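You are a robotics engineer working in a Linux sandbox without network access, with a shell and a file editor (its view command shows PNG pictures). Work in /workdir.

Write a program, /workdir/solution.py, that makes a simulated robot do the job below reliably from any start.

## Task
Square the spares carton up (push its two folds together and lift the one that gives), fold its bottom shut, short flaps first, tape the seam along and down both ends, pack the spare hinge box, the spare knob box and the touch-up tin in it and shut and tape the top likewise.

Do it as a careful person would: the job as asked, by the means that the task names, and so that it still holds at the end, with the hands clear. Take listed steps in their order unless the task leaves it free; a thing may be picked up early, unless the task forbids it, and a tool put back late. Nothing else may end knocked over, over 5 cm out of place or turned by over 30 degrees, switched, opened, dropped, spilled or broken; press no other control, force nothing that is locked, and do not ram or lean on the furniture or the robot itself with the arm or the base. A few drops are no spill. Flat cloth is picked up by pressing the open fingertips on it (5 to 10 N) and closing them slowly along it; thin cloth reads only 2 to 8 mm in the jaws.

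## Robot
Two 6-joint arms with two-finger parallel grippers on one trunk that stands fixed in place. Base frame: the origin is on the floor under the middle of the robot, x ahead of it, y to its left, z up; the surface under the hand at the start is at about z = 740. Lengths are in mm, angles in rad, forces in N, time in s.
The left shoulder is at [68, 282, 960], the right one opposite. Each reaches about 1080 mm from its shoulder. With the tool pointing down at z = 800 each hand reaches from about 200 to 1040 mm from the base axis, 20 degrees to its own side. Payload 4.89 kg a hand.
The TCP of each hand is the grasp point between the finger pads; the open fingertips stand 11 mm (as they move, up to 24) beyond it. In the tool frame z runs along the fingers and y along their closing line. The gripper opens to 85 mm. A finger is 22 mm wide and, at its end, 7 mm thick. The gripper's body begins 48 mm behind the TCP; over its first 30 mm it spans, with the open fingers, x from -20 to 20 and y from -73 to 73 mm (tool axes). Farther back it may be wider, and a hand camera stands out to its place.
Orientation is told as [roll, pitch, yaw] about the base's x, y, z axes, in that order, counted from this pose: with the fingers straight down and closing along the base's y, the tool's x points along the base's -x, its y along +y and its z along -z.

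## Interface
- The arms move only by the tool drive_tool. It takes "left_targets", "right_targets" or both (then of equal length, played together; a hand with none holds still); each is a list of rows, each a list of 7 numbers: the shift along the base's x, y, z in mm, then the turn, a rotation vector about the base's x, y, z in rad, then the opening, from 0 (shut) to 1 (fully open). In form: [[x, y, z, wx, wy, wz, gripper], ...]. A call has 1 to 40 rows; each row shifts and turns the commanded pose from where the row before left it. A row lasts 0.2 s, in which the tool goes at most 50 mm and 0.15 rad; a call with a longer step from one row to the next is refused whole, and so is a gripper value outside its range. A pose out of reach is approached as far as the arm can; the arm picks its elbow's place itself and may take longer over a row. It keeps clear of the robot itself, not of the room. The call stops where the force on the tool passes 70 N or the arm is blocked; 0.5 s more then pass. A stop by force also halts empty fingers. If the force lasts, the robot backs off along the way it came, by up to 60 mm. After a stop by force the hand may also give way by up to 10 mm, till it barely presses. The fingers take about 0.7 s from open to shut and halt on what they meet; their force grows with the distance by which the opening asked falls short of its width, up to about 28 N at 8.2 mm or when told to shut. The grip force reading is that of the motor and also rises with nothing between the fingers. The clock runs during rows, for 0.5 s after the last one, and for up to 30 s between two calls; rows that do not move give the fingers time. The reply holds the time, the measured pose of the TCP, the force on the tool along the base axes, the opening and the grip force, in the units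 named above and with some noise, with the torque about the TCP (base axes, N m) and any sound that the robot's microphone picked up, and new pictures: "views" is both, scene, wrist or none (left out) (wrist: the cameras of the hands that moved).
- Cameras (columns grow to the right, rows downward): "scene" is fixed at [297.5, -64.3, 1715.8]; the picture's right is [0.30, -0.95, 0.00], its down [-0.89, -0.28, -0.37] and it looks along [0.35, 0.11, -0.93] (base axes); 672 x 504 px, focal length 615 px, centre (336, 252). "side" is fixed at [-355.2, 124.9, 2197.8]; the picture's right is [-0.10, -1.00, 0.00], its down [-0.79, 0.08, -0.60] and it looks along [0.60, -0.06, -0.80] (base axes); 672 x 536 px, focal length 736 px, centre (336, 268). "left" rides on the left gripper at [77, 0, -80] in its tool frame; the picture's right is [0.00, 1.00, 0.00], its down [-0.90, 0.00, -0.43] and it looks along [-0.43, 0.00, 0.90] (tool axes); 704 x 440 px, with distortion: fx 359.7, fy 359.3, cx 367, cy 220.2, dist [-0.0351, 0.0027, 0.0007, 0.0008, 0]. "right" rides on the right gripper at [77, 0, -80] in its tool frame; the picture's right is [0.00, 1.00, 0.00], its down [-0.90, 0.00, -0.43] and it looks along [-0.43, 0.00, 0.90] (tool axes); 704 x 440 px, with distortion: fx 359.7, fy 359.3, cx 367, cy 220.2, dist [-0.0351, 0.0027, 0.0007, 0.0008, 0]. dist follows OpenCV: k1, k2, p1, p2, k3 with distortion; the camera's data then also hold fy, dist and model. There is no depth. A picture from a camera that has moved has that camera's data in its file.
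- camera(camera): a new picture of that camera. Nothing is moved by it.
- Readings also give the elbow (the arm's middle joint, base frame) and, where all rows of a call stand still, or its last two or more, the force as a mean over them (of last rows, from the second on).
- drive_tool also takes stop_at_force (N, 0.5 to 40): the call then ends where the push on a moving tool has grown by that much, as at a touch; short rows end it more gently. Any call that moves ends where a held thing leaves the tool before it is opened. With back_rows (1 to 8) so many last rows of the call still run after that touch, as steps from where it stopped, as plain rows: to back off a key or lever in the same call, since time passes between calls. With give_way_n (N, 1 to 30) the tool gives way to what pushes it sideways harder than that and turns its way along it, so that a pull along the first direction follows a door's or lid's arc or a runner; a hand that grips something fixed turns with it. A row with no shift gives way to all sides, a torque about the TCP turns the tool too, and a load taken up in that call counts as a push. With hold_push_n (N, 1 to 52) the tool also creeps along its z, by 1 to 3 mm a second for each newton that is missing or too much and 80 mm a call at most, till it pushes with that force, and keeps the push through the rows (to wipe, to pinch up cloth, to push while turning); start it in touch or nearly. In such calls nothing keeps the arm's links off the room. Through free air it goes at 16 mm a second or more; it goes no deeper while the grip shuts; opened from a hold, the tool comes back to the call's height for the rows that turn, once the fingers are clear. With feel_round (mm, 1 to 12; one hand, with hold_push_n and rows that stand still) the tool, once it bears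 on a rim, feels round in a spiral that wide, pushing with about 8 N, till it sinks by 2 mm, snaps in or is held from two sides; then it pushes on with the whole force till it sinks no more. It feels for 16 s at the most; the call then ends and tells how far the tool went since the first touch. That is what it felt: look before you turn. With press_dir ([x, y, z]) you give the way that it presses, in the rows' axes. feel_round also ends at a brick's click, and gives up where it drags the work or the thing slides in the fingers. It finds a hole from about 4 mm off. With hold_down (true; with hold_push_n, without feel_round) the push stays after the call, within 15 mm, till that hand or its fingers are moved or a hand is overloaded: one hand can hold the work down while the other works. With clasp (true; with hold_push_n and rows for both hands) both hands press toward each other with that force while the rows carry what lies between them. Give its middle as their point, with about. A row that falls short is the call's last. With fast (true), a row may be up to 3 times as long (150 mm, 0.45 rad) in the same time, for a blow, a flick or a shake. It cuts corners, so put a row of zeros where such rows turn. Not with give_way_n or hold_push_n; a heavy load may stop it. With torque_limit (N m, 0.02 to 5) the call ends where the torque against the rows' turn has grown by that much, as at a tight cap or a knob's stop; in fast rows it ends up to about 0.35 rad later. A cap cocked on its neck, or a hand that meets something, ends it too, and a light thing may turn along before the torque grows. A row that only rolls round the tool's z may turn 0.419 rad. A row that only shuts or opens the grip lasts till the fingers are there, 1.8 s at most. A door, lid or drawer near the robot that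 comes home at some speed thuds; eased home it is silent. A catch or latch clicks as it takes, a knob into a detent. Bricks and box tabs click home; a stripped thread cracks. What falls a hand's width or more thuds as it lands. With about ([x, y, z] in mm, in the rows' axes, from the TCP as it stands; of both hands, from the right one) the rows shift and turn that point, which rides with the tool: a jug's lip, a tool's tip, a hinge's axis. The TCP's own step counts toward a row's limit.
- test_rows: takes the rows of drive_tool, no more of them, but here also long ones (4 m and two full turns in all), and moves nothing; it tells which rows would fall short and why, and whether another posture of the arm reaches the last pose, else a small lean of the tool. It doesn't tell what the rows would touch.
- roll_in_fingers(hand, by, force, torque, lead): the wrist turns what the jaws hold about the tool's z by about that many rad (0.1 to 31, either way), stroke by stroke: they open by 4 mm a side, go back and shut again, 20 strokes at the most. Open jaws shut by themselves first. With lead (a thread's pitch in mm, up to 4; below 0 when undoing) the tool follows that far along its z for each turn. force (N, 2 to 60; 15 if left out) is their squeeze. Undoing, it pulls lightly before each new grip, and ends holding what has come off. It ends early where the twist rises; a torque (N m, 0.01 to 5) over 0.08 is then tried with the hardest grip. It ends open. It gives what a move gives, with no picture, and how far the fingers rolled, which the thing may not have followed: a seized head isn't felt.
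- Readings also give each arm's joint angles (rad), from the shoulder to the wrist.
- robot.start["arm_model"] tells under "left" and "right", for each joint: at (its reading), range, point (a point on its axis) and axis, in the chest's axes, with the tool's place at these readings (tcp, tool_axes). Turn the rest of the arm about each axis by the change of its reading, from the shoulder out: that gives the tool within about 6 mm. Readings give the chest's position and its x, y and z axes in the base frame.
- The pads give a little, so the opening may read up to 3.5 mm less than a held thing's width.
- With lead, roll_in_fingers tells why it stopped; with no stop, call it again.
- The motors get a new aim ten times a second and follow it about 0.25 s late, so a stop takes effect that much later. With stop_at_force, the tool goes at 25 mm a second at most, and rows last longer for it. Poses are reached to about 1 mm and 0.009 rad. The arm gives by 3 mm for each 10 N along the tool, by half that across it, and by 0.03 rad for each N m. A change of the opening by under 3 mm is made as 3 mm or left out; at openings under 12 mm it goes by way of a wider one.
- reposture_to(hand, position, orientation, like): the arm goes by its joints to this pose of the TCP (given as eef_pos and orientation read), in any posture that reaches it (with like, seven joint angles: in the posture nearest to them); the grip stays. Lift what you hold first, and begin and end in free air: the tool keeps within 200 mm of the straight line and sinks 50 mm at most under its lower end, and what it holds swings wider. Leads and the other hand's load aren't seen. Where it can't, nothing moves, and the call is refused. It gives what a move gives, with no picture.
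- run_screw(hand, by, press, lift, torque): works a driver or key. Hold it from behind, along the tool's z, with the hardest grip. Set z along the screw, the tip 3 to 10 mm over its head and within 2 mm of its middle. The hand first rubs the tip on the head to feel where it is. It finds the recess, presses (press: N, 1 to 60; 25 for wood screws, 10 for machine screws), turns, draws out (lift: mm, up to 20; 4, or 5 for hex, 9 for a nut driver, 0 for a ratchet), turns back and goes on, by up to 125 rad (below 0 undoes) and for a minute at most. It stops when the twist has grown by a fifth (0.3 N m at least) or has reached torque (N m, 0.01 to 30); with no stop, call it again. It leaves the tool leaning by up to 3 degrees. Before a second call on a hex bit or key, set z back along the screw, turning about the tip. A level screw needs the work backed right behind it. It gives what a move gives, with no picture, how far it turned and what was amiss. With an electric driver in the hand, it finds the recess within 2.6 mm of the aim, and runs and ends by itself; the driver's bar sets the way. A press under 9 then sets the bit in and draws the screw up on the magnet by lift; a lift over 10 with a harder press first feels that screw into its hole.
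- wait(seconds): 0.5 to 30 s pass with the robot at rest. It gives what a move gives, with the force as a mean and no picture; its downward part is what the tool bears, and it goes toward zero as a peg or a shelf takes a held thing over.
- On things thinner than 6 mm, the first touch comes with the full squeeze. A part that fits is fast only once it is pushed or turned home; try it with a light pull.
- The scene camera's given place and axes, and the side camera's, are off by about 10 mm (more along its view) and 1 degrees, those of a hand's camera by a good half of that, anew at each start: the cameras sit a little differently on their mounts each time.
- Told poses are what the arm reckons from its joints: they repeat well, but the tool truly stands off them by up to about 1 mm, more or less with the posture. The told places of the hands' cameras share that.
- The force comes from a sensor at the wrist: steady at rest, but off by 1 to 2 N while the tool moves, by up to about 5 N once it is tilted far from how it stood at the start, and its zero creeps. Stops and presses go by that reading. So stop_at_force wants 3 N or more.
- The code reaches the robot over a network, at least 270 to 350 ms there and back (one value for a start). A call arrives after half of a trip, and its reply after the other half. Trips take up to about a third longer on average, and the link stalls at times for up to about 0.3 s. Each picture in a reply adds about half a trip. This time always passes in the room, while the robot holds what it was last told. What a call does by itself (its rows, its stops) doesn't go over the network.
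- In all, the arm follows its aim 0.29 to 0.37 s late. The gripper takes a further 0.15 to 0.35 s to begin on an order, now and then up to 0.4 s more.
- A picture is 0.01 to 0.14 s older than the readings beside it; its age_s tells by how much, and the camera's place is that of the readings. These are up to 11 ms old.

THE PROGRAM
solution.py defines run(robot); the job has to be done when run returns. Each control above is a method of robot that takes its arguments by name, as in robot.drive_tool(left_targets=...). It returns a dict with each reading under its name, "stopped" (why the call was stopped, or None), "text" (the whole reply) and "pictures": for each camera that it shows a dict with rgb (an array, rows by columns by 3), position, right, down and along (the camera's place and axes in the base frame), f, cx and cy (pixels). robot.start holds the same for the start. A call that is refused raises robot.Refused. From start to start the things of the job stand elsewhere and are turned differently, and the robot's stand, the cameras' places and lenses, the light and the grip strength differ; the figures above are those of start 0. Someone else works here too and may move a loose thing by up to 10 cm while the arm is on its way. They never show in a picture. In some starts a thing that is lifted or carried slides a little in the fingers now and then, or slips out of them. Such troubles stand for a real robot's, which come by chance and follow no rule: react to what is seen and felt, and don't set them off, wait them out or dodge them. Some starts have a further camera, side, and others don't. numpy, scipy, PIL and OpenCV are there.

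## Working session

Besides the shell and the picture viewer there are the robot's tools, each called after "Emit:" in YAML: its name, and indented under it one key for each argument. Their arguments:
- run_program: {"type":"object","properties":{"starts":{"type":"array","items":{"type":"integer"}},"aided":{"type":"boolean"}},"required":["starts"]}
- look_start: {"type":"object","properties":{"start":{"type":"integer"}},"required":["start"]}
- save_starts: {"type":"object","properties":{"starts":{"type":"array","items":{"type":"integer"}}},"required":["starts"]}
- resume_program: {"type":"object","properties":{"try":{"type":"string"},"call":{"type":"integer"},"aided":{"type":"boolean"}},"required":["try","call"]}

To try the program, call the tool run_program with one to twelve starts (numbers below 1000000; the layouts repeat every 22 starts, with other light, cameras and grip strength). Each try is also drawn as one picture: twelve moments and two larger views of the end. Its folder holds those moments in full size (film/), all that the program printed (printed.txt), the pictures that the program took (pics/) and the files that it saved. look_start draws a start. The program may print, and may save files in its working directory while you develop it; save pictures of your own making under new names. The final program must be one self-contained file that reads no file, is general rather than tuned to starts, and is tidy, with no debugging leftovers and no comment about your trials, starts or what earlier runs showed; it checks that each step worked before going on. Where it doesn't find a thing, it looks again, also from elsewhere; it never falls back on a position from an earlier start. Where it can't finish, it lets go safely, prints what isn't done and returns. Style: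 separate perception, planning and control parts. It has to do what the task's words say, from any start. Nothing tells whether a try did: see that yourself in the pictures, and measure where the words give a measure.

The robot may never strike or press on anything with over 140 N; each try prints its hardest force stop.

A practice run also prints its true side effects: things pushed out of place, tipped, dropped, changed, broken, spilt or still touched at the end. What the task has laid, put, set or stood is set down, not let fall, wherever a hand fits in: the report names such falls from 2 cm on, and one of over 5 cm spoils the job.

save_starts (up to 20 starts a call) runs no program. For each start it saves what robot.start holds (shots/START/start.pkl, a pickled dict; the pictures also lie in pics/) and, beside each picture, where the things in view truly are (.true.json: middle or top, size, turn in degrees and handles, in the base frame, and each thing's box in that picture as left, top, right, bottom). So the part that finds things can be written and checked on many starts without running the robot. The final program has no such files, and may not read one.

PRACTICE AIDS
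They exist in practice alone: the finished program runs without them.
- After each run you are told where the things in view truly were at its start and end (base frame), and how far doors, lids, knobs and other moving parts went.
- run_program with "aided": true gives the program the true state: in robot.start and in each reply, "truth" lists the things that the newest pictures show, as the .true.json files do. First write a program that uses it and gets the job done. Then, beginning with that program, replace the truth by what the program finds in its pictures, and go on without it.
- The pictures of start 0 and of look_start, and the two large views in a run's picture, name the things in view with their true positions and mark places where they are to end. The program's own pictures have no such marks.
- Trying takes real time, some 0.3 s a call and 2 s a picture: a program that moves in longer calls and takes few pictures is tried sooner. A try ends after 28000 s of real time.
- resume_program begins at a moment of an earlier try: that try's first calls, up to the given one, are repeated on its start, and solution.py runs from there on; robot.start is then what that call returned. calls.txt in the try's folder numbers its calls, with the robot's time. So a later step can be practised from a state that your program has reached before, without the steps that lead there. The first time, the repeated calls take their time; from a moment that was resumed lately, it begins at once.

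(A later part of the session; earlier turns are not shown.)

```bash
cd /workdir && sed -n '/STEP 7/,$p' runs/041_start9/out.txt | cut -c1-150 | sed 's/    roll //' | awk '/^\[/{printf "%s;", $0; n++; if(n%3==0) print ""; next}{print}' | sed 's/  */ /g' | cut -c1-260
```

```text
STEP 7 tape its bottom #143 t428 real510
 close tape gun [1046.9 -467. ] 55 s0.78 err [0.8 0.6] 0.3 z29 t0
 gun #149 |l F[ 0. -0.1 0. ] w85.1 |r F[ 0.2 -1.5 -0.1] w23.0 
 carton UPTURNED_FOLDED #152 [ 1.7 -0.2] -0.3 s0.87 true [ -2.2 -86.5 136. ] y-0.2 t90 bbf=45 fbf=45 lbf=91 lw=90 rbf=91
 seam held -2.2 #160 |l F[ 4.9 0.3 16.3] w69.4 |r F[ 0. -1.5 -3.5] w23.0 bbf=90 fbf=90 lbf=91 lw=90 rbf=91
[135.5 136.5] 70 [-11.7 -3. ] [ 6.2 -2.1] #169 ;[135.5 148.5] 70 [-12. -3.] [ 6.2 -2.5] #170 rip ;[135.5 160.5] 70 [-12.2 -3. ] [ 7.3 -1.8] #171 rip ;
[135.5 172.5] 70 [-11.6 -3. ] [ 6.1 -2. ] #172 ;[135.5 184.5] 70 [-10.5 -3. ] [ 4.2 -1.9] #173 rip ;[133.8 193.6] 70 [-10.8 -3. ] [5.9 3.8] #174 rip ;
[131. 198.] 70 [-9.5 -2.5] [ 1. -0.3] #176 ;[126.6 200.8] 70 [-11.1 -4.2] [1.4 3.7] #178 ;[122.5 201.5] 70 [-11.3 -4.6] [0.3 3.1] #179 ;
[112. 202.5] 70 [-11.3 -5.8] [0.2 3.5] #180 ;[ 98. 202.5] 70 [-11.3 -6.7] [1.5 6.1] #181 rip ;[ 80. 202.5] 70 [-11.3 -6.7] [1.4 5.3] #183 rip ;
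[ 60. 202.5] 70 [-11.3 -6.2] [0.4 3.5] #184 rip ; top #185 |l F[ 0.9 -0.8 16.1] w70.1 |r F[ 0.1 -1.6 0.9] w22.7 bbf=90 fbf=90 lbf=91 lw=90 rbf=91
 STOP #186 stopped in row 3 (left hand): the held thing left the tool; the commanded pose is now the measured one
 side held #193 |l F[-1.4 -0.8 13.8] w12.5 |r F[ 1.3 -1.9 -3.8] w22.7 bbf=90 fbf=90 lbf=91 lw=90 rbf=91
[ 60. 202.5] 70 [-11.3 -7. ] [1.4 5.9] #194 ;[ 48. 202.5] 54 [-11.3 -6. ] [1. 5.6] #195 rip ;
[ 36. 202.5] 38 [-11.3 -5.2] [1. 6.2] #196 ;[ 24. 202.5] 22 [-11.3 -3.2] [0.5 4.7] #198 rip ;[ 12. 202.5] 6 [-11.3 -3.2] [0.1 4. ] #199 ;
[ 0. 202.5] -10 [-11.3 -3.6] [1. 5.5] #200 rip ;[-20. 202.5] -10 [-11.3 -2.9] [-0.1 5.8] #201 rip ;[-40. 202.5] -10 [-11.3 -2. ] [1. 3.5] #202 rip ;
[-60. 202.5] -10 [-11.3 -2.8] [1.3 5.2] #203 rip ;[-80. 202.5] -10 [-11.3 -2.4] [0.3 4.6] #204 rip ;[-98. 202.5] -10 [-11.3 -2.4] [1.2 5. ] #205 rip ;
[-112. 202.5] -10 [-11.3 -2. ] [-0.9 4.3] #206 ;[-122.5 201.5] -10 [-1. -2.3] [-2.7 6.6] #207 ;[-126.6 200.8] -10 [-1. -1.3] [0.6 0.1] #209 ;
[-131. 198.] -10 [-0.5 -2.7] [-0.9 2.4] #211 ;[-133.8 193.6] -10 [-0.7 -2.6] [-2.6 2.1] #218 rip ;[-135.5 184.5] -10 [-0. -2.8] [-0.9 0.4] #219 ;
[-135.5 172.5] -10 [ 2.8 -2.8] [-2.9 0. ] #221 ;[-135.5 160.5] -10 [ 3.6 -2.8] [-4. -0.5] #222 rip ;[-135.5 148.5] -10 [ 3.6 -2.8] [-3.8 0.7] #223 rip ;
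[-135.5 136.5] -10 [ 3.7 -2.8] [-4.7 0.6] #224 ;[-135.5 124.5] -10 [ 3.2 -2.8] [-3.7 0.3] #225 ; cut -2 ripriprip #227 |l F[ 2.9 0.5 13.3] w12.5 |r F[-11.1 -3.6 -0.7] w22.7 
 gun down 0.7 #234 |l F[ 0.5 0.2 -0.9] w12.5 |r F[-0.8 -1.8 -1.1] w22.7 
 carton UPTURNED_SHUT #239 [-3.7 3.8] 1.0 s0.74 true [ -1. -86.7 136. ] y-0.2 t90 bbf=90 fbf=90 lbf=91 lw=90 rbf=91
 tape the right end [34 32 32 30 31 32 30 31]
 tape the top [52 38 38 36 41 42 43 44 41 36 29 24 19 15 13 12 12 13 18 21 29 40 41 37]
 tape the left end [35 33 33 32 32 31 33 33]
STEP 8 turn it over #239 t676 real920
 clasp 4 #245 |l F[-10.2 -1.8 0.8] w68.5 |r F[11.1 1.2 0.6] w68.5 
 over #247 |l F[-9. 3.6 -1.4] w68.5 |r F[ 9.7 -4.8 0.2] w68.8 
 down True 136.1 #248 |l F[-2. 1. 1.] w67.8 |r F[ 2.7 -2.3 0.3] w68.5 
 carton UPTURNED_SHUT #253 [1.6 0.7] 0.0 s0.72 true [ -0.7 -87. 136. ] y0.0 t90 bbf=90 fbf=90 lbf=91 lw=90 rbf=91
 clasp 4 #259 |l F[-7.6 -1.6 0. ] w67.8 |r F[10.8 -1.5 0.8] w68.5 
 over #261 |l F[-10.7 0.6 -1.4] w67.8 |r F[10. -0.1 0.3] w68.5 
 down True 88.5 #262 |l F[-1.8 1. -0.7] w67.8 |r F[1.5 0.1 0.8] w68.5 
 carton ON_ITS_SIDE #267 [0.3 0.2] 0.1 s0.80 true [ -0.9 0.3 175. ] y-0.1 t180 bbf=90 fbf=90 lbf=90 lw=90 rbf=90
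STEP 9 turn it over #267 t736 real997
 clasp 4 #273 |l F[-8.3 -0.1 -0.1] w67.8 |r F[11.4 -2. 0.6] w68.5 
 over #275 |l F[-11.3 1.4 -1.6] w67.8 |r F[10.9 -0.6 0.6] w68.8 
 down True 52.4 #276 |l F[-2. 0.5 -1. ] w67.8 |r F[ 0.9 -0.3 0.9] w68.5 
 carton UPRIGHT_OPEN #281 [ 2.4 -1.2] -1.2 s0.61 true [-4.4 88.1 52. ] y1.2 t90 bbf=90 fbf=90 lbf=90 lw=90 rbf=90
STEP 10 pack the spare hinge box #281 t770 real1040
 clasp 3 #286 |l F[-6.8 1.4 -0.4] w68.5 |r F[ 9.3 -1.9 -0.2] w68.8 
 over #288 |l F[-7.8 -4.3 -0.6] w68.5 |r F[ 8.8 2.9 -0.9] w68.8 
 down True 53.7 #289 |l F[-1.5 -1.6 0.7] w67.8 |r F[1.8 0.3 0.7] w68.5 
 carton UPRIGHT_OPEN #294 [ 1.2 -0.2] 0.8 s0.74 true [ 0.3 87.5 52. ] y-0.8 t90 bbf=90 fbf=90 lbf=90 lw=90 rbf=90
 close spare hinge box [743.8 260.7] -45 s0.92 err [-0.6 0.4] -0.0 z20 t0
 grip #300 |l F[-0.1 -0.9 0.6] w53.1 |r F[-0.1 -0. -0.5] w85.1 
 over False #305 |l F[ 0.5 -0.7 -2. ] w53.1 |r F[-0.5 -0.2 -0.3] w85.1 
 put True 1.0 #306 |l F[-0.2 -0.6 0. ] w53.1 |r F[-0.3 -0.4 -0.4] w85.1 
 packed spare hinge box [ 578.9 -142.3] -138 s0.92 err [0.2 0.2] 0.3 z24 t0
STEP 11 pack the spare knob box #309 t852 real1135
 carton UPRIGHT_OPEN #312 [-1.5 -0.8] 0.8 s0.66 true [ 3. 88.3 52. ] y-1.5 t90 bbf=90 fbf=90 lbf=90 lw=90 rbf=90
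 close spare knob box [872.3 388.2] 134 s0.75 err [0.6 0.4] -0.1 z20 t0
 grip #318 |l F[ 0.3 -0.4 0.1] w51.2 |r F[ 0. -0.7 1.1] w85.1 
 over False #322 |l F[ 0.2 -0.3 -1.2] w51.2 |r F[-1.4 -0.5 -0.1] w85.1 
 put True 1.1 #323 |l F[ 0.1 0.2 -1.3] w51.2 |r F[-1.3 -0.7 0. ] w85.1 
 packed spare knob box [ 579.3 -141.8] 43 s0.94 err [ 0.3 -0.1] 0.7 z64 t0
STEP 12 pack the touch-up tin #326 t910 real1197
 carton UPRIGHT_OPEN #329 [1.7 0.9] -0.8 s0.75 true [ 0. 87.4 52. ] y-0.7 t90 bbf=90 fbf=90 lbf=90 lw=90 rbf=90
 close touch-up tin [808.5 324.2] 135 s0.71 err [-0.1 -0.9] 0.0 z21 t0
 grip #335 |l F[ 0.4 -0.1 0.4] w47.4 |r F[-0.1 0.2 0.4] w85.1 
!! Trouble in the step 'pack the touch-up tin': the touch-up tin is not between the fingers.
 carton UPRIGHT_OPEN #340 [ 0. -0.1] 0.0 s0.75 true [ 0.1 87.5 52. ] y-0.7 t90 bbf=90 fbf=90 lbf=90 lw=90 rbf=90
 close touch-up tin [740.3 290.3] 135 s0.70 err [-0.1 -0.8] 0.0 z21 t0
 close touch-up tin [740.7 289.8] 135 s0.71 err [-0.2 -1.3] 0.0 z21 t0
 grip #348 |l F[ 1. -1. 0.4] w51.5 |r F[-0.1 -0.1 -0.6] w85.1 
 over False #353 |l F[ 0.4 -0.9 -1.5] w51.5 |r F[-0.4 -0.4 -0.7] w85.1 
 put True 0.2 #354 |l F[ 0.2 -0.6 0.3] w51.5 |r F[-0.3 -0.6 -0.5] w85.1 
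 packed touch-up tin [644.5 -85.8] -138 s0.72 err [-0.9 -1.1] 0.0 z25 t0
STEP 13 fold its top shut #357 t1008 real1291
 carton UPRIGHT_OPEN #360 [-0.1 -0. ] -0.1 s0.74 true [ 0. 87.5 52. ] y-0.6 t90 bbf=90 fbf=90 lbf=90 lw=90 rbf=90
 short #364 |l F[ 3.1 -1.7 0.7] w51.2 |r F[-2.1 0.2 0.4] w51.2 bbf=90 fbf=90 lbf=90 ltf=163 lw=90 rbf=90 rtf=162
 short off #367 |l F[ 1.6 -0.5 -0.5] w50.9 |r F[-0.1 -0.1 0.5] w51.2 bbf=90 fbf=90 lbf=90 ltf=90 lw=90 rbf=90 rtf=90
 long #371 |l F[-0.6 4.7 3.9] w85.8 |r F[ 0.1 -4.8 4.4] w85.1 bbf=90 btf=84 fbf=90 ftf=82 lbf=90 ltf=90 lw=90 rbf=90 rtf=90
 long off #374 |l F[ 0.2 1. -1.2] w84.8 |r F[-0.7 -0.5 -0.4] w85.1 bbf=90 btf=44 fbf=90 ftf=43 lbf=90 ltf=90 lw=90 rbf=90 rtf=90
 carton UPRIGHT_FOLDED #377 [-0.3 0.2] -0.1 s0.77 true [-0.4 86.5 52. ] y0.4 t90 bbf=90 btf=44 fbf=90 ftf=43 lbf=90 ltf=90 lw=90 rbf=90 rtf=90
STEP 14 tape its top #377 t1060 real1352
 close tape gun [1047.1 -465. ] 55 s0.79 err [0.8 0.5] 0.4 z29 t0
 gun #383 |l F[-0.1 -0.4 -0.7] w84.8 |r F[ 0.8 -0.9 1.7] w23.0 
 carton UPRIGHT_FOLDED #386 [-0.4 -0.4] -0.1 s0.84 true [-0.2 86.9 52. ] y0.5 t90 btf=44 fbf=90 ftf=43 lbf=90 ltf=90 lw=90 rtf=90
 seam held 0.4 #395 |l F[ 3.3 -2. 18.4] w70.1 |r F[-0.2 -0.6 -4. ] w23.0 bbf=90 btf=90 fbf=90 ftf=90 lbf=90 ltf=90 lw=90 rbf=90 rtf=90
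[135.5 55. ] 70 [-8.7 -3. ] [ 4.5 -0.5] #402 snap rip rip ;
[135.5 67. ] 70 [-9.9 -3. ] [ 4.8 -1.4] #404 snap, rip ;[135.5 79. ] 70 [-10.7 -3. ] [ 6.1 -0.5] #406 rip ;[135.5 91. ] 70 [-11. -3.] [ 6.3 -0.3] #407 ;
[135.5 103. ] 70 [-8.8 -3. ] [ 5. -0.3] #409 rip ;[133.8 112.1] 70 [-8.5 -3. ] [2. 2.8] #410 rip ;[131. 116.5] 70 [-10.4 -3.7] [1.6 4. ] #412 ;
[126.6 119.3] 70 [-10.7 -4. ] [-1.1 1.1] #413 ;[122.5 120. ] 70 [-11.4 -5.8] [0.1 3.2] #415 ;[112. 121.] 70 [-11.4 -6.9] [-0.2 3.7] #416 ;
[ 98. 121.] 70 [-11.4 -7.6] [-0.2 4.1] #417 rip ;[ 80. 121.] 70 [-11.4 -8. ] [-1.4 5.6] #418 rip ;[ 60. 121.] 70 [-11.4 -7.2] [-0. 3.7] #419 rip ;
 top #420 |l F[ 2.4 -1.4 17.8] w70.1 |r F[ 0.6 -1.3 -0.3] w23.0 bbf=90 btf=90 fbf=90 ftf=90 lbf=90 ltf=90 lw=90 rbf=90 rtf=90
 STOP #421 stopped in row 3 (left hand): the held thing left the tool; the commanded pose is now the measured one
 side held #429 |l F[-2.3 -1.7 14.6] w12.8 |r F[ 0.1 -0.9 -2.8] w23.0 bbf=90 btf=90 fbf=90 ftf=90 lbf=90 ltf=90 lw=90 rbf=90 rtf=90
[ 60. 121.] 70 [-11.4 -7.9] [-1.1 5.7] #430 ;[ 48. 121.] 54 [-11.4 -7.1] [-0.6 1.4] #431 rip ;[ 36. 121.] 38 [-11.4 -7.3] [0.1 5.8] #436 rip rip ;
[ 24. 121.] 22 [-11.4 -6.4] [-0.2 -0.8] #437 rip ;[ 12. 121.] 6 [-11.4 -8.8] [0.3 4.1] #441 rip rip ;[ 0. 121.] -10 [-11.4 -9.2] [0.2 4.5] #442 rip ;
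[-20. 121.] -10 [-11.4 -9.3] [0.1 4.3] #443 rip ;[-40. 121.] -10 [-11.4 -9.5] [0.9 4.2] #444 rip ;[-60. 121.] -10 [-11.4 -9.8] [0.4 5.5] #445 rip ;
[-80. 121.] -10 [-11.4 -9.1] [0.1 4. ] #446 rip ;[-98. 121.] -10 [-11.4 -9.6] [-0.2 6. ] #447 rip ;[-112. 121.] -10 [-11.4 -8.5] [-1. -0.1] #448 ;
[-122.5 120. ] -10 [ -1. -12.] [-1.1 2.4] #452 ;[-126.6 119.3] -10 [ -1. -12.5] [-0.4 -0.4] #455 ;!! Trouble in the step 'tape its top': the tape gun's roller does not meet the carton.
 gun down 0.5 #465 |l F[ 0.5 0.7 -1.2] w12.8 |r F[-0.4 -0.8 -1.1] w22.7 
 carton UPRIGHT_SHUT #470 [1.6 3.6] 1.5 s0.80 true [-0.5 86.9 52. ] y0.1 t90 bbf=90 btf=90 fbf=90 ftf=90 lbf=90 ltf=90 lw=90 rtf=90
 close tape gun [1046.8 -467.2] 55 s0.78 err [ 0.2 -0.8] 0.2 z29 t0
 gun #476 |l F[-0.3 0.1 -0.2] w85.1 |r F[-0.8 -2.4 0.6] w23.0 
 carton UPRIGHT_SHUT #479 [-0. 0.2] 0.0 s0.71 true [-0.5 86.7 52. ] y0.1 t90 bbf=90 btf=90 fbf=90 ftf=90 lbf=90 ltf=90 lw=90 rtf=90
 seam held -0.6 #488 |l F[-0.5 -1.1 15.6] w69.1 |r F[-0.1 -1.1 -4. ] w23.0 bbf=90 btf=90 fbf=90 ftf=90 lbf=90 ltf=90 lw=90 rtf=90
[135.5 55. ] 70 [-6.4 -3. ] [4.3 0. ] #494 rip snap rip rip ;
[135.5 67. ] 70 [-8.5 -3. ] [ 6. -0.5] #496 snap, rip ;[135.5 79. ] 70 [-8.9 -3. ] [ 6.2 -1. ] #497 rip ;[135.5 91. ] 70 [-9.1 -3. ] [ 5.6 -1.1] #498 ;
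[135.5 103. ] 70 [-8.3 -3. ] [ 5.3 -0.1] #499 rip ;[133.8 112.1] 70 [-7.8 -3. ] [3.4 3.7] #500 rip ;[131. 116.5] 70 [-7.9 -3. ] [ 0.2 -0.2] #501 ;
[126.6 119.3] 70 [-9.1 -4.2] [0.4 2.5] #503 ;[122.5 120. ] 70 [-9.6 -5.7] [1.3 3.6] #505 ;[112. 121.] 70 [-9.6 -6.5] [0.8 3.2] #506 ;
[ 98. 121.] 70 [-9.6 -7.6] [1. 5.1] #507 rip ;[ 80. 121.] 70 [-9.6 -7.2] [1.2 3.9] #508 rip ;[ 60. 121.] 70 [-9.6 -7.8] [1.6 5.6] #509 rip ;
 top #510 |l F[ 0.2 -0.8 15.6] w69.4 |r F[ 0.6 -1.7 1.6] w23.0 bbf=90 btf=90 fbf=90 ftf=90 lbf=90 ltf=90 lw=90 rtf=90
 STOP #511 stopped in row 3 (left hand): the held thing left the tool; the commanded pose is now the measured one
 side held #519 |l F[-2.6 -1.1 13.3] w12.5 |r F[-0.5 -1.1 -3.3] w23.0 bbf=90 btf=90 fbf=90 ftf=90 lbf=90 ltf=90 lw=90 rtf=90
[ 60. 121.] 70 [-9.6 -7. ] [1.1 4.7] #520 ;[ 48. 121.] 54 [-9.6 -6.9] [0.7 4.5] #521 rip ;[ 36. 121.] 38 [-9.6 -7. ] [0.3 5.6] #522 ;
[ 24. 121.] 22 [-9.6 -6.2] [0.9 2.6] #523 rip ;[ 12. 121.] 6 [-9.6 -7.4] [1.4 5.3] #526 ;[ 0. 121.] -10 [-9.6 -6.9] [-0.6 3.8] #527 rip ;
[-20. 121.] -10 [-9.6 -7.5] [1.4 3.1] #528 rip ;[-40. 121.] -10 [-9.6 -8.7] [-0.1 4.3] #529 rip ;[-60. 121.] -10 [-9.6 -9. ] [1. 5.] #530 rip ;
[-80. 121.] -10 [-9.6 -8.7] [0.4 3.5] #531 rip ;[-98. 121.] -10 [-9.6 -9.5] [0.9 5.7] #532 rip ;[-112. 121.] -10 [-9.6 -8.7] [0.7 4.1] #533 ;
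[-122.5 120. ] -10 [-1. -9.1] [-0. 7.] #534 ;[-126.6 119.3] -10 [-1. -7.8] [0.1 0.3] #536 ;[-131. 116.5] -10 [-0.4 -9.5] [-1.2 3.7] #538 ;
[-133.8 112.1] -10 [-0.1 -9.8] [-2.8 1. ] #539 rip ;[-135.5 103. ] -10 [ 0.7 -10.1] [-1.1 0. ] #540 ;[-135.5 91. ] -10 [ 4. -10.1] [-2.1 0.4] #542 ;
[-135.5 79. ] -10 [ 5.7 -10.1] [-3.3 0.4] #544 rip ;[-135.5 67. ] -10 [ 6.2 -10.1] [-4.3 0.2] #545 rip ;[-135.5 55. ] -10 [ 6. -10.1] [-4.7 0.8] #546 snap, rip ;
[-135.5 43. ] -10 [ 5.5 -10.1] [-4. 0.2] #547 rip ; cut -10 ripripripsnap, riprip #547 |l F[-1.4 -0.9 13. ] w12.5 |r F[-4.2 -1.8 -3.5] w23.0 
 gun down 0.2 #553 |l F[ 0.5 0.7 -1.1] w12.5 |r F[-0.1 -1. -1.5] w23.0 
 carton UPRIGHT_SHUT #558 [ 0.2 -0.3] -0.0 s0.81 true [-0.7 87. 52. ] y0.1 t90 bbf=90 btf=90 fbf=90 ftf=90 lbf=90 ltf=90 lw=90 rtf=90
 tape the right end [34 33 31 33 31 30 29 29]
 tape the top [50 41 41 41 43 44 44 43 43 41 42 41 44 43 43 43 44 44 43 43 42 43 44 31]
 tape the left end [35 36 35 34 34 34 34 34]
STEP 15 take the hands clear #558 t1544 real2294
```

```bash
cd /workdir; ls; wc -l src/*.py; cat b.sh
```

```text
__pycache__
b.sh
dev
gunpos.json
lib.py
mk.sh
montage.py
pics
runs
shots
solution.py
src
src_ctx4
start0
v
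  177 src/a_geometry.py
  340 src/b_perception.py
  544 src/c_planning.py
  483 src/d_control.py
  343 src/e_job.py
   76 src/x_dev.py
 1963 total
#!/bin/bash
cd /workdir; cat src/a_geometry.py src/b_perception.py src/c_planning.py src/d_control.py src/e_job.py "$@" > solution.py; python3 -m py_compile solution.py
```

```bash
cd /workdir; cat src/a_geometry.py src/e_job.py
```

```text
"""Square a flat carton up, shut and tape its bottom, pack three things, shut and tape its top.

The file has five parts: geometry, perception, planning, control and the job itself.
Lengths are in mm, forces in N, and angles in rad unless a name or comment says degrees.
"""
import itertools
import math
from typing import NamedTuple, Optional

import cv2
import numpy as np
from scipy.optimize import least_squares
from scipy.spatial.transform import Rotation

# ======================================================================================
# Geometry
# ======================================================================================

X, Y, Z = np.eye(3)
HANDS = ("left", "right")
TABLE_Z = 740.0
TOOL_DOWN = np.diag([-1.0, 1.0, -1.0])  # the tool's axes at orientation [0, 0, 0]
rad, deg = math.radians, math.degrees

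# The carton, measured between its creases.
LENGTH, WIDTH, BOARD = 240.0, 170.0, 3.5
SHORT_CREASE, LONG_CREASE = 47.0, 51.0  # from the middle of the walls
FLAP = 85.0
HALF_OPEN = LONG_CREASE + FLAP  # from the middle of the walls to the edge of an open flap
HALF_SHUT = LONG_CREASE + BOARD  # ... to the outside of a shut one
HALF_WIDE = WIDTH / 2 + BOARD

# The tape gun in its own frame: x from the handle to the nose, z up as it lies on its side.
GUN_HEIGHT = 29.0  # of the frame's origin over the table
ROLLER, ROLLER_RADIUS = np.array([141.5, -50.5, 0.0]), 12.0
ROLL, ROLL_RADIUS = np.array([36.6, 10.0, 0.0]), 54.0
HANDLE, HANDLE_WIDTH = np.array([-56.0, -16.5, 0.0]), 23.3


class Thing(NamedTuple):
    """Something that lies loose on the table."""
    name: str
    length: float
    width: float
    height: float
    middle: float = 0.0  # how far its middle lies along its length from its frame's origin


HINGE_BOX = Thing("spare hinge box", 100.0, 54.0, 40.0)
KNOB_BOX = Thing("spare knob box", 85.0, 52.0, 40.0)
TIN = Thing("touch-up tin", 52.0, 52.0, 42.0)
ITEMS = (HINGE_BOX, KNOB_BOX, TIN)
GUN = Thing("tape gun", 307.0, 125.0, 58.0)
CARTON = Thing("carton", LENGTH + WIDTH, 2 * HALF_OPEN, 12.0, WIDTH / 2)  # as it lies flat


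class Form(NamedTuple):
    """How the opened carton is at one stage of the job. Angles are in degrees."""
    middle: float  # the height of the middle of its walls
    top: float
    upper: tuple = (0, 0)  # how far the short and the long flaps are bent in
    lower: tuple = (0, 0)
    lying: bool = False  # on a long wall, with the upper flaps toward the robot
    skew: float = 90.0  # between its walls


SPRUNG, SHUT = (90, 46), (90, 90)
TUBES = tuple(Form(HALF_WIDE, 7 + WIDTH * math.sin(rad(skew)), lying=True, skew=skew) for skew in range(40, 80, 5))
UPTURNED_OPEN = Form(HALF_OPEN, 2 * HALF_OPEN)
UPTURNED_FOLDED = UPTURNED_OPEN._replace(upper=SPRUNG)
UPTURNED_SHUT = Form(HALF_OPEN, HALF_OPEN + HALF_SHUT, upper=SHUT)
ON_ITS_SIDE = Form(HALF_WIDE, 2 * HALF_WIDE, lower=SHUT, lying=True)
UPRIGHT_OPEN = Form(HALF_SHUT, HALF_SHUT + HALF_OPEN, lower=SHUT)
UPRIGHT_FOLDED = UPRIGHT_OPEN._replace(upper=SPRUNG)
UPRIGHT_SHUT = Form(HALF_SHUT, 2 * HALF_SHUT, SHUT, SHUT)


class Trouble(Exception):
    """A step did not work."""


def other_hand(hand):
    return HANDS[1 - HANDS.index(hand)]


def unit(v):
    v = np.asarray(v, float)
    return v / np.linalg.norm(v)


def turn(axis, angle):
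    return Rotation.from_rotvec(unit(axis) * angle).as_matrix()


def turn_between(R_from, R_to):
    """The rotation vector that takes one orientation to another."""
    return Rotation.from_matrix(R_to @ R_from.T).as_rotvec()


def axes(z, x):
    """The orientation with this z axis, and its x axis as near to the given one as can be."""
    z = unit(z)
    x = unit(x - z * (x @ z))
    return np.column_stack([x, np.cross(z, x), z])


def wrap(angle, period=2 * math.pi):
    return (angle + period / 2) % period - period / 2


class Pose(NamedTuple):
    """A tool's place and axes, and the opening of its fingers (None: as it is)."""
    p: np.ndarray
    R: np.ndarray
    g: Optional[float] = None

    def moved(self, shift):
        return self._replace(p=self.p + shift)

    def backed(self, distance):
        return self.moved(-self.R[:, 2] * distance)

    def opened(self, g):
        return self._replace(g=g)


class Site:
    """A frame on the table top. e1 points along its yaw, e2 to the left of that."""

    def __init__(self, origin, yaw):
        self.origin = np.array([origin[0], origin[1], TABLE_Z])
        self.yaw = float(yaw)
        self.e1 = np.array([math.cos(yaw), math.sin(yaw), 0.0])
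        self.e2 = np.cross(Z, self.e1)
        self.R = np.column_stack([self.e1, self.e2, Z])

    def at(self, a, b, z=0.0):
        return self.origin + self.e1 * a + self.e2 * b + Z * z

    def world(self, points):
        return self.origin + np.asarray(points, float) @ self.R.T

    def local(self, points):
        return (np.asarray(points, float) - self.origin) @ self.R

    def shifted(self, a, b, yaw=0.0):
        return Site(self.at(a, b), self.yaw + yaw)

    def towards(self, other, share):
        return Site(self.origin + (other.origin - self.origin) * share,
                    self.yaw + wrap(other.yaw - self.yaw) * share)

    def distance(self, other):
        return float(np.linalg.norm(self.origin - other.origin))

    def is_near(self, other, distance, degrees):
        return self.distance(other) <= distance and abs(wrap(self.yaw - other.yaw)) <= rad(degrees)


def carton_panels(form):
    """The outer faces of the carton's walls and flaps in its site's frame, four corners each."""
    foot = np.array([[-LENGTH, -WIDTH, 0], [LENGTH, -WIDTH, 0]]) / 2
    corners = np.vstack([foot, foot[::-1] + turn(Z, rad(form.skew)) @ X * WIDTH])
    panels = []
    for side, (a, b) in enumerate(zip(corners, np.roll(corners, -1, axis=0))):
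        along = unit(b - a)
        out, crease = np.cross(along, Z), SHORT_CREASE if side % 2 else LONG_CREASE
        ends = np.array([a - along * 2, b + along * 2]) + out * BOARD
        panels.append([*(ends - Z * crease), *(ends[::-1] + Z * crease)])
        for up, bends in ((Z, form.upper), (-Z, form.lower)):
            bend = rad(bends[1 - side % 2])
            root = np.array([a, b]) + up * crease + (out * math.cos(bend) + up * math.sin(bend)) * BOARD
            panels.append([*root, *(root[::-1] + (up * math.cos(bend) - out * math.sin(bend)) * FLAP)])
    roll = turn(X, math.pi / 2) if form.lying else np.eye(3)
    return np.array(panels) @ roll.T + Z * form.middle


# ======================================================================================
# The job: looking round
# ======================================================================================

class Scout:
    """Takes the cameras to where they are needed, and keeps track of where things are."""

    def __init__(self, arms, eyes):
        self.arms, self.eyes = arms, eyes
        self.table = None
        self.places = {}  # thing -> site at which it was last seen or left
        self.carton_look = None  # the last look at the opened carton, and the arms' reply at that time

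    def note(self, thing, site):
        self.places[thing] = site
        self.arms.blocks[thing] = thing_block(thing, site)

    def forget(self, thing):
        self.places.pop(thing, None)
        self.arms.blocks.pop(thing, None)

    def blocks_but(self, thing):
        return [block for name, block in self.arms.blocks.items() if name not in (thing, "table")]

    def set_table(self, table):
        self.table = table
        self.arms.blocks.update(furniture(table), table=table_block(table))

    def look_down(self, hand, target, distance, right):
        """Puts a hand's camera over a point, with the other hand out of the way."""
        self.arms.rest(other_hand(hand))
        poses = overhead_poses(hand, target, distance, right)
        self.arms.travel({hand: first_free(hand, poses, self.arms.blocks.values())})

    def find_table(self):
        """The table's near corner, roughly, from the first two cameras that agree on it."""
        def views():
            yield self.eyes.view("scene")
            self.look_down("left", AHEAD.at(60, 60), 500, -X)
            yield self.eyes.view("left")
            self.arms.rest()
            yield from (self.eyes.view(camera) for camera in self.eyes.fixed_cameras[1:])
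            self.look_down("right", AHEAD.at(160, 0), 500, Y)
            yield self.eyes.view("right")

        seen = []
        for view in views():
            sighting = locate([view], TABLE_SHAPE, AHEAD, 250, rad(12))
            trace_table(sighting)
            if sighting.score >= TABLE_SHAPE.enough:
                if any(sighting.site.is_near(other, 60, 4) for other in seen):
                    return sighting.site
                seen.append(sighting.site)
        raise Trouble("the table's corner was not found")

    def survey(self):
        """Finds the table, calibrates the hands' cameras, and notes roughly where everything lies."""
        self.arms.move({hand: pose.moved(Z * max(0, 1150 - pose.p[2])) for hand, pose in self.arms.aim.items()})
        self.arms.rest()
        self.set_table(self.find_table())
        views = []
        for hand in HANDS:
            self.arms.rest(other_hand(hand))
            for pose in survey_poses(hand, self.table):
                if pose_clearance({hand: pose}, self.arms.blocks.values()) >= 20:
                    self.arms.travel({hand: pose})
                    views.append(self.eyes.view(hand))
        views = self.eyes.calibrate(views)
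        self.set_table(locate(views, TABLE_SHAPE, self.table, 40, rad(3)).site)
        for thing in (*ITEMS, GUN, CARTON):
            sighting = max((search(view, thing, self.table) for view in views if looks_down(view)),
                           key=lambda sighting: sighting.score, default=None)
            trace_seen("survey", thing, sighting)
            if sighting and sighting.score >= FAINT * SHAPES[thing].enough:
                self.note(thing, sighting.site)

    def guesses(self, thing):
        """Where a thing may be: where it was last, then wherever it seems to be from one lookout after another."""
        if thing in self.places:
            yield self.places[thing]
        self.forget(thing)
        for hand, along, back in sorted(LOOKOUTS, key=lambda lookout: (lookout[0] == "right") != (thing is GUN)):
            self.look_down(hand, self.table.at(along, back), 440, self.table.e2)
            sighting = search(self.eyes.view(hand), thing, self.table)
            trace_seen("lookout", thing, sighting)
            if sighting.score >= FAINT * SHAPES[thing].enough:
                yield sighting.site

    def approach(self, thing, hand, hover):
        """Takes the hand to the pose hover(site) at a thing and looks, until the thing is where the hand expects it."""
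        self.arms.rest(other_hand(hand))
        for site in self.guesses(thing):
            for _ in range(4):
                self.note(thing, site)
                pose = hover(site)
                if pose_clearance({hand: pose}, self.blocks_but(thing)) < 0:
                    break
                self.arms.travel({hand: pose})
                site, score = sighting = locate([self.eyes.view(hand)], SHAPES[thing], site, 110, SWINGS[thing])
                trace_seen("close", thing, sighting)
                if score < SHAPES[thing].enough:
                    break
                self.note(thing, site)
                wanted = hover(site)
                if np.linalg.norm(wanted.p - pose.p) < 15 and np.linalg.norm(turn_between(pose.R, wanted.R)) < 0.15:
                    return site
        self.forget(thing)
        raise Trouble(f"the {thing.name} was not found")

    def sees_packed(self, item, site):
        """Whether the left hand's camera, from over the carton at this site, shows the item inside."""
        place, foot = packing_place(site, item)
        sighting = locate([self.eyes.view("left")], SHAPES[item].lifted(foot), place, (45, 70), SWINGS[item])
        trace_seen("packed", item, sighting)
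        return sighting.score >= FAINT * SHAPES[item].enough

    def observe_carton(self, forms, hands=HANDS):
        """Looks at the opened carton from its ends: the form that it has of those given, its site, and the views."""
        if self.carton_look and self.carton_look[0] is self.arms.reply and self.carton_look[1][0] in forms:
            return self.carton_look[1]
        site, tallest = self.places[CARTON], max(forms, key=lambda form: form.top)
        for higher in (0, 90, 0):
            self.arms.blocks[CARTON] = carton_block(site, tallest)
            blocks = self.arms.blocks.values()
            self.arms.travel({hand: first_free(hand, end_view_poses(hand, site, tallest, higher), blocks) for hand in hands})
            views = [self.eyes.view(hand) for hand in hands]
            form, sighting = locate_carton(views, forms, site)
            trace_carton(views, forms, site, form, sighting)
            if sighting.score >= CARTON_SEEN:
                expected, site = site, sighting.site
                self.places[CARTON], self.arms.blocks[CARTON] = site, carton_block(site, form)
                if site.is_near(expected, 35, 10):
                    self.carton_look = self.arms.reply, (form, site, views)
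                    return form, site, views
        raise Trouble("the carton is not as it should be at this step")


# ======================================================================================
# The job: its steps
# ======================================================================================

class Job:
    """Each step first looks how far things have got, so that it can be begun again after trouble."""

    def __init__(self, robot):
        self.arms = Arms(robot)
        self.scout = Scout(self.arms, Eyes(robot))
        self.turning_site = self.taping_site = None
        self.held = None  # the thing in a hand
        self.gun_home = self.gun_left_at = None
        self.carton_opened = False

    def steps(self):
        yield "look round", self.look_round
        for _ in ITEMS:
            yield "clear the working space", self.park_an_item
        yield "square the carton up", self.square_carton
        yield "stand it bottom up", lambda: self.roll_carton(TUBES, UPTURNED_OPEN)
        yield "fold its bottom shut", lambda: self.fold_flaps(UPTURNED_OPEN, UPTURNED_FOLDED)
        yield "tape its bottom", lambda: self.tape(UPTURNED_FOLDED, UPTURNED_SHUT)
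        yield "turn it over", lambda: self.roll_carton((UPTURNED_SHUT,), ON_ITS_SIDE)
        yield "turn it over", lambda: self.roll_carton((ON_ITS_SIDE,), UPRIGHT_OPEN)
        for item in ITEMS:
            yield f"pack the {item.name}", lambda item=item: self.pack(item)
        yield "fold its top shut", lambda: self.fold_flaps(UPRIGHT_OPEN, UPRIGHT_FOLDED)
        yield "tape its top", lambda: self.tape(UPRIGHT_FOLDED, UPRIGHT_SHUT)
        yield "take the hands clear", self.arms.rest

    def look_round(self):
        self.scout.survey()
        self.turning_site, self.taping_site = choose_sites(self.scout.table)

    def grasp_for(self, item, site):
        return choose_grasp(item, site, self.scout.blocks_but(item), self.arms.aim["left"])

    def take(self, item):
        def hover(site):
            return item_grasp_pose(self.grasp_for(item, site)[0], item, HOVER).opened(item_opening(item))

        place, _ = self.grasp_for(item, self.scout.approach(item, "left", hover))
        pick_item(self.arms, item, place)
        self.held = item
        del self.arms.blocks[item]

    def park_held_item(self):
        item, table = self.held, self.scout.table
        place = parking_place(table, item, self.scout.blocks_but(item))
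        if table.local(self.arms.aim["left"].p)[1] < 330:
            self.arms.travel({"left": item_grasp_pose(table.shifted(PARKING_LANE, 330, math.pi), item, CARRY_HEIGHT)})
        put_item(self.arms, item, place)
        self.held = None
        self.scout.note(item, place)

    def park_an_item(self):
        """Moves the item that is easiest to take out of the working space."""
        places = self.scout.places
        waiting = [item for item in ITEMS if item not in places or not is_parked(self.scout.table, places[item])]
        if waiting:
            self.take(max(waiting, key=lambda item: (
                min(self.grasp_for(item, places[item])[1], 8) + self.scout.table.local(places[item].origin)[1] / 100
                if item in places else math.inf)))
            self.park_held_item()

    def square_carton(self):
        def hover(site):
            return first_free("left", overhead_poses("left", site.at(CARTON.middle, 0), 440, -site.e1),
                              self.arms.blocks.values())

        if self.carton_opened:
            try:
                return self.scout.observe_carton(TUBES)
            except Trouble:
                self.carton_opened = False
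        for _ in range(4):
            flat = self.scout.approach(CARTON, "left", hover)
            if flat.is_near(self.turning_site, 12, 3):
                self.carton_opened = True
                square_up(self.arms, flat)
                return self.scout.observe_carton(TUBES)
            slide_flat(self.arms, flat, self.turning_site)
            self.scout.note(CARTON, self.turning_site)
        raise Trouble("the flat carton does not slide to its place")

    def bring_carton(self, forms, goal):
        """Looks at the carton and carries it to the goal if it is not there; returns its form and site."""
        for _ in range(3):
            form, site, _ = self.scout.observe_carton(forms)
            if site.is_near(goal, 20, 4) or form in TUBES:
                return form, site
            carry_carton(self.arms, site, goal, form)
            self.scout.places[CARTON] = goal
        raise Trouble("the carton does not stay at its place")

    def roll_carton(self, before, after):
        form, site = self.bring_carton((*before, after), self.turning_site)
        if form is not after:
            quarter_turn(self.arms, site, self.turning_site, form, after)
            self.scout.places[CARTON] = self.turning_site
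            if self.scout.observe_carton((form, after))[0] is not after:
                raise Trouble("the carton did not turn with the hands")

    def fold_flaps(self, before, after):
        form, site = self.bring_carton((before, after), self.taping_site)
        if form is before:
            fold_short_flaps(self.arms, site, form.middle)
            fold_long_flaps(self.arms, site, form.middle)
            if self.scout.observe_carton((before, after))[0] is not after:
                raise Trouble("the flaps are still open")

    def pack(self, item):
        _, site = self.bring_carton((UPRIGHT_OPEN,), self.taping_site)
        if item not in self.scout.places:
            self.scout.look_down("left", site.at(0, 0, item.height), 340, site.e1)
            if self.scout.sees_packed(item, site):
                return
        self.take(item)
        pack_item(self.arms, item, site)
        self.held = None
        self.scout.forget(item)
        if not self.scout.sees_packed(item, site):
            raise Trouble(f"the {item.name} is not seen in the carton")

    def take_gun(self):
        def hover(site):
            grasp = gun_grasp_pose(site)
            return (grasp if can_grasp(grasp) else gun_drag_pose(site)).backed(90).opened(GUN_OPENING)

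        for _ in range(3):
            gun = self.scout.approach(GUN, "right", hover)
            if self.gun_home is None or (self.gun_left_at and not gun.is_near(self.gun_left_at, 25, 15)):
                self.gun_home = gun
            self.gun_left_at = None
            if can_grasp(gun_grasp_pose(gun)):
                pick_gun(self.arms, gun)
                self.held = GUN
                del self.arms.blocks[GUN]
                return
            self.scout.note(GUN, drag_gun(self.arms, gun))
        raise Trouble("the tape gun stays out of reach")

    def return_gun(self):
        self.gun_left_at = gun_rest(self.gun_home)
        put_gun(self.arms, self.gun_left_at)
        self.held = None
        self.scout.note(GUN, self.gun_left_at)

    def tape(self, before, after):
        form, _ = self.bring_carton((before, after), self.taping_site)
        self.take_gun()
        form, site, _ = self.scout.observe_carton((form,), ["left"])
        if not site.is_near(self.taping_site, 25, 5):
            raise Trouble("the carton has left its place")
        tape_seam(self.arms, site, form.middle)
        self.return_gun()
        form, site, views = self.scout.observe_carton((before, after))
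        bare = bare_stretches(views, site, form.middle)
        if form is not after or bare:
            raise Trouble("the tape is missing on " + (" and ".join(bare) or "the seam"))

    def tidy_up(self):
        """After trouble: takes the hands out of the work and sets down what they hold."""
        for hand in list(self.arms.loads):
            if not self.arms.holds(hand):
                del self.arms.loads[hand]
        if not self.arms.loads:
            self.held = None
        self.arms.draw_back()
        if self.held is GUN:
            self.return_gun()
        elif self.held:
            self.park_held_item()

    def attempt(self, name, step):
        """Tells whether a step got done within a few attempts."""
        for _ in range(ATTEMPTS):
            try:
                step()
                return True
            except (Trouble, self.arms.robot.Refused) as trouble:
                print(f"Trouble in the step '{name}': {trouble}.")
            for _ in range(ATTEMPTS):
                try:
                    self.tidy_up()
                    break
                except (Trouble, self.arms.robot.Refused) as trouble:
                    print(f"Trouble in letting go: {trouble}.")
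            else:
                return False
        return False


ATTEMPTS = 4


def run(robot):
    job = Job(robot)
    steps = list(job.steps())
    for index, (name, step) in enumerate(steps):
        if not job.attempt(name, step):
            job.attempt(*steps[-1])
            print("Not done: " + ", ".join(dict.fromkeys(name for name, _ in steps[index:-1] or steps[-1:])) + ".")
            return
    print("The carton is packed, shut and taped.")
```

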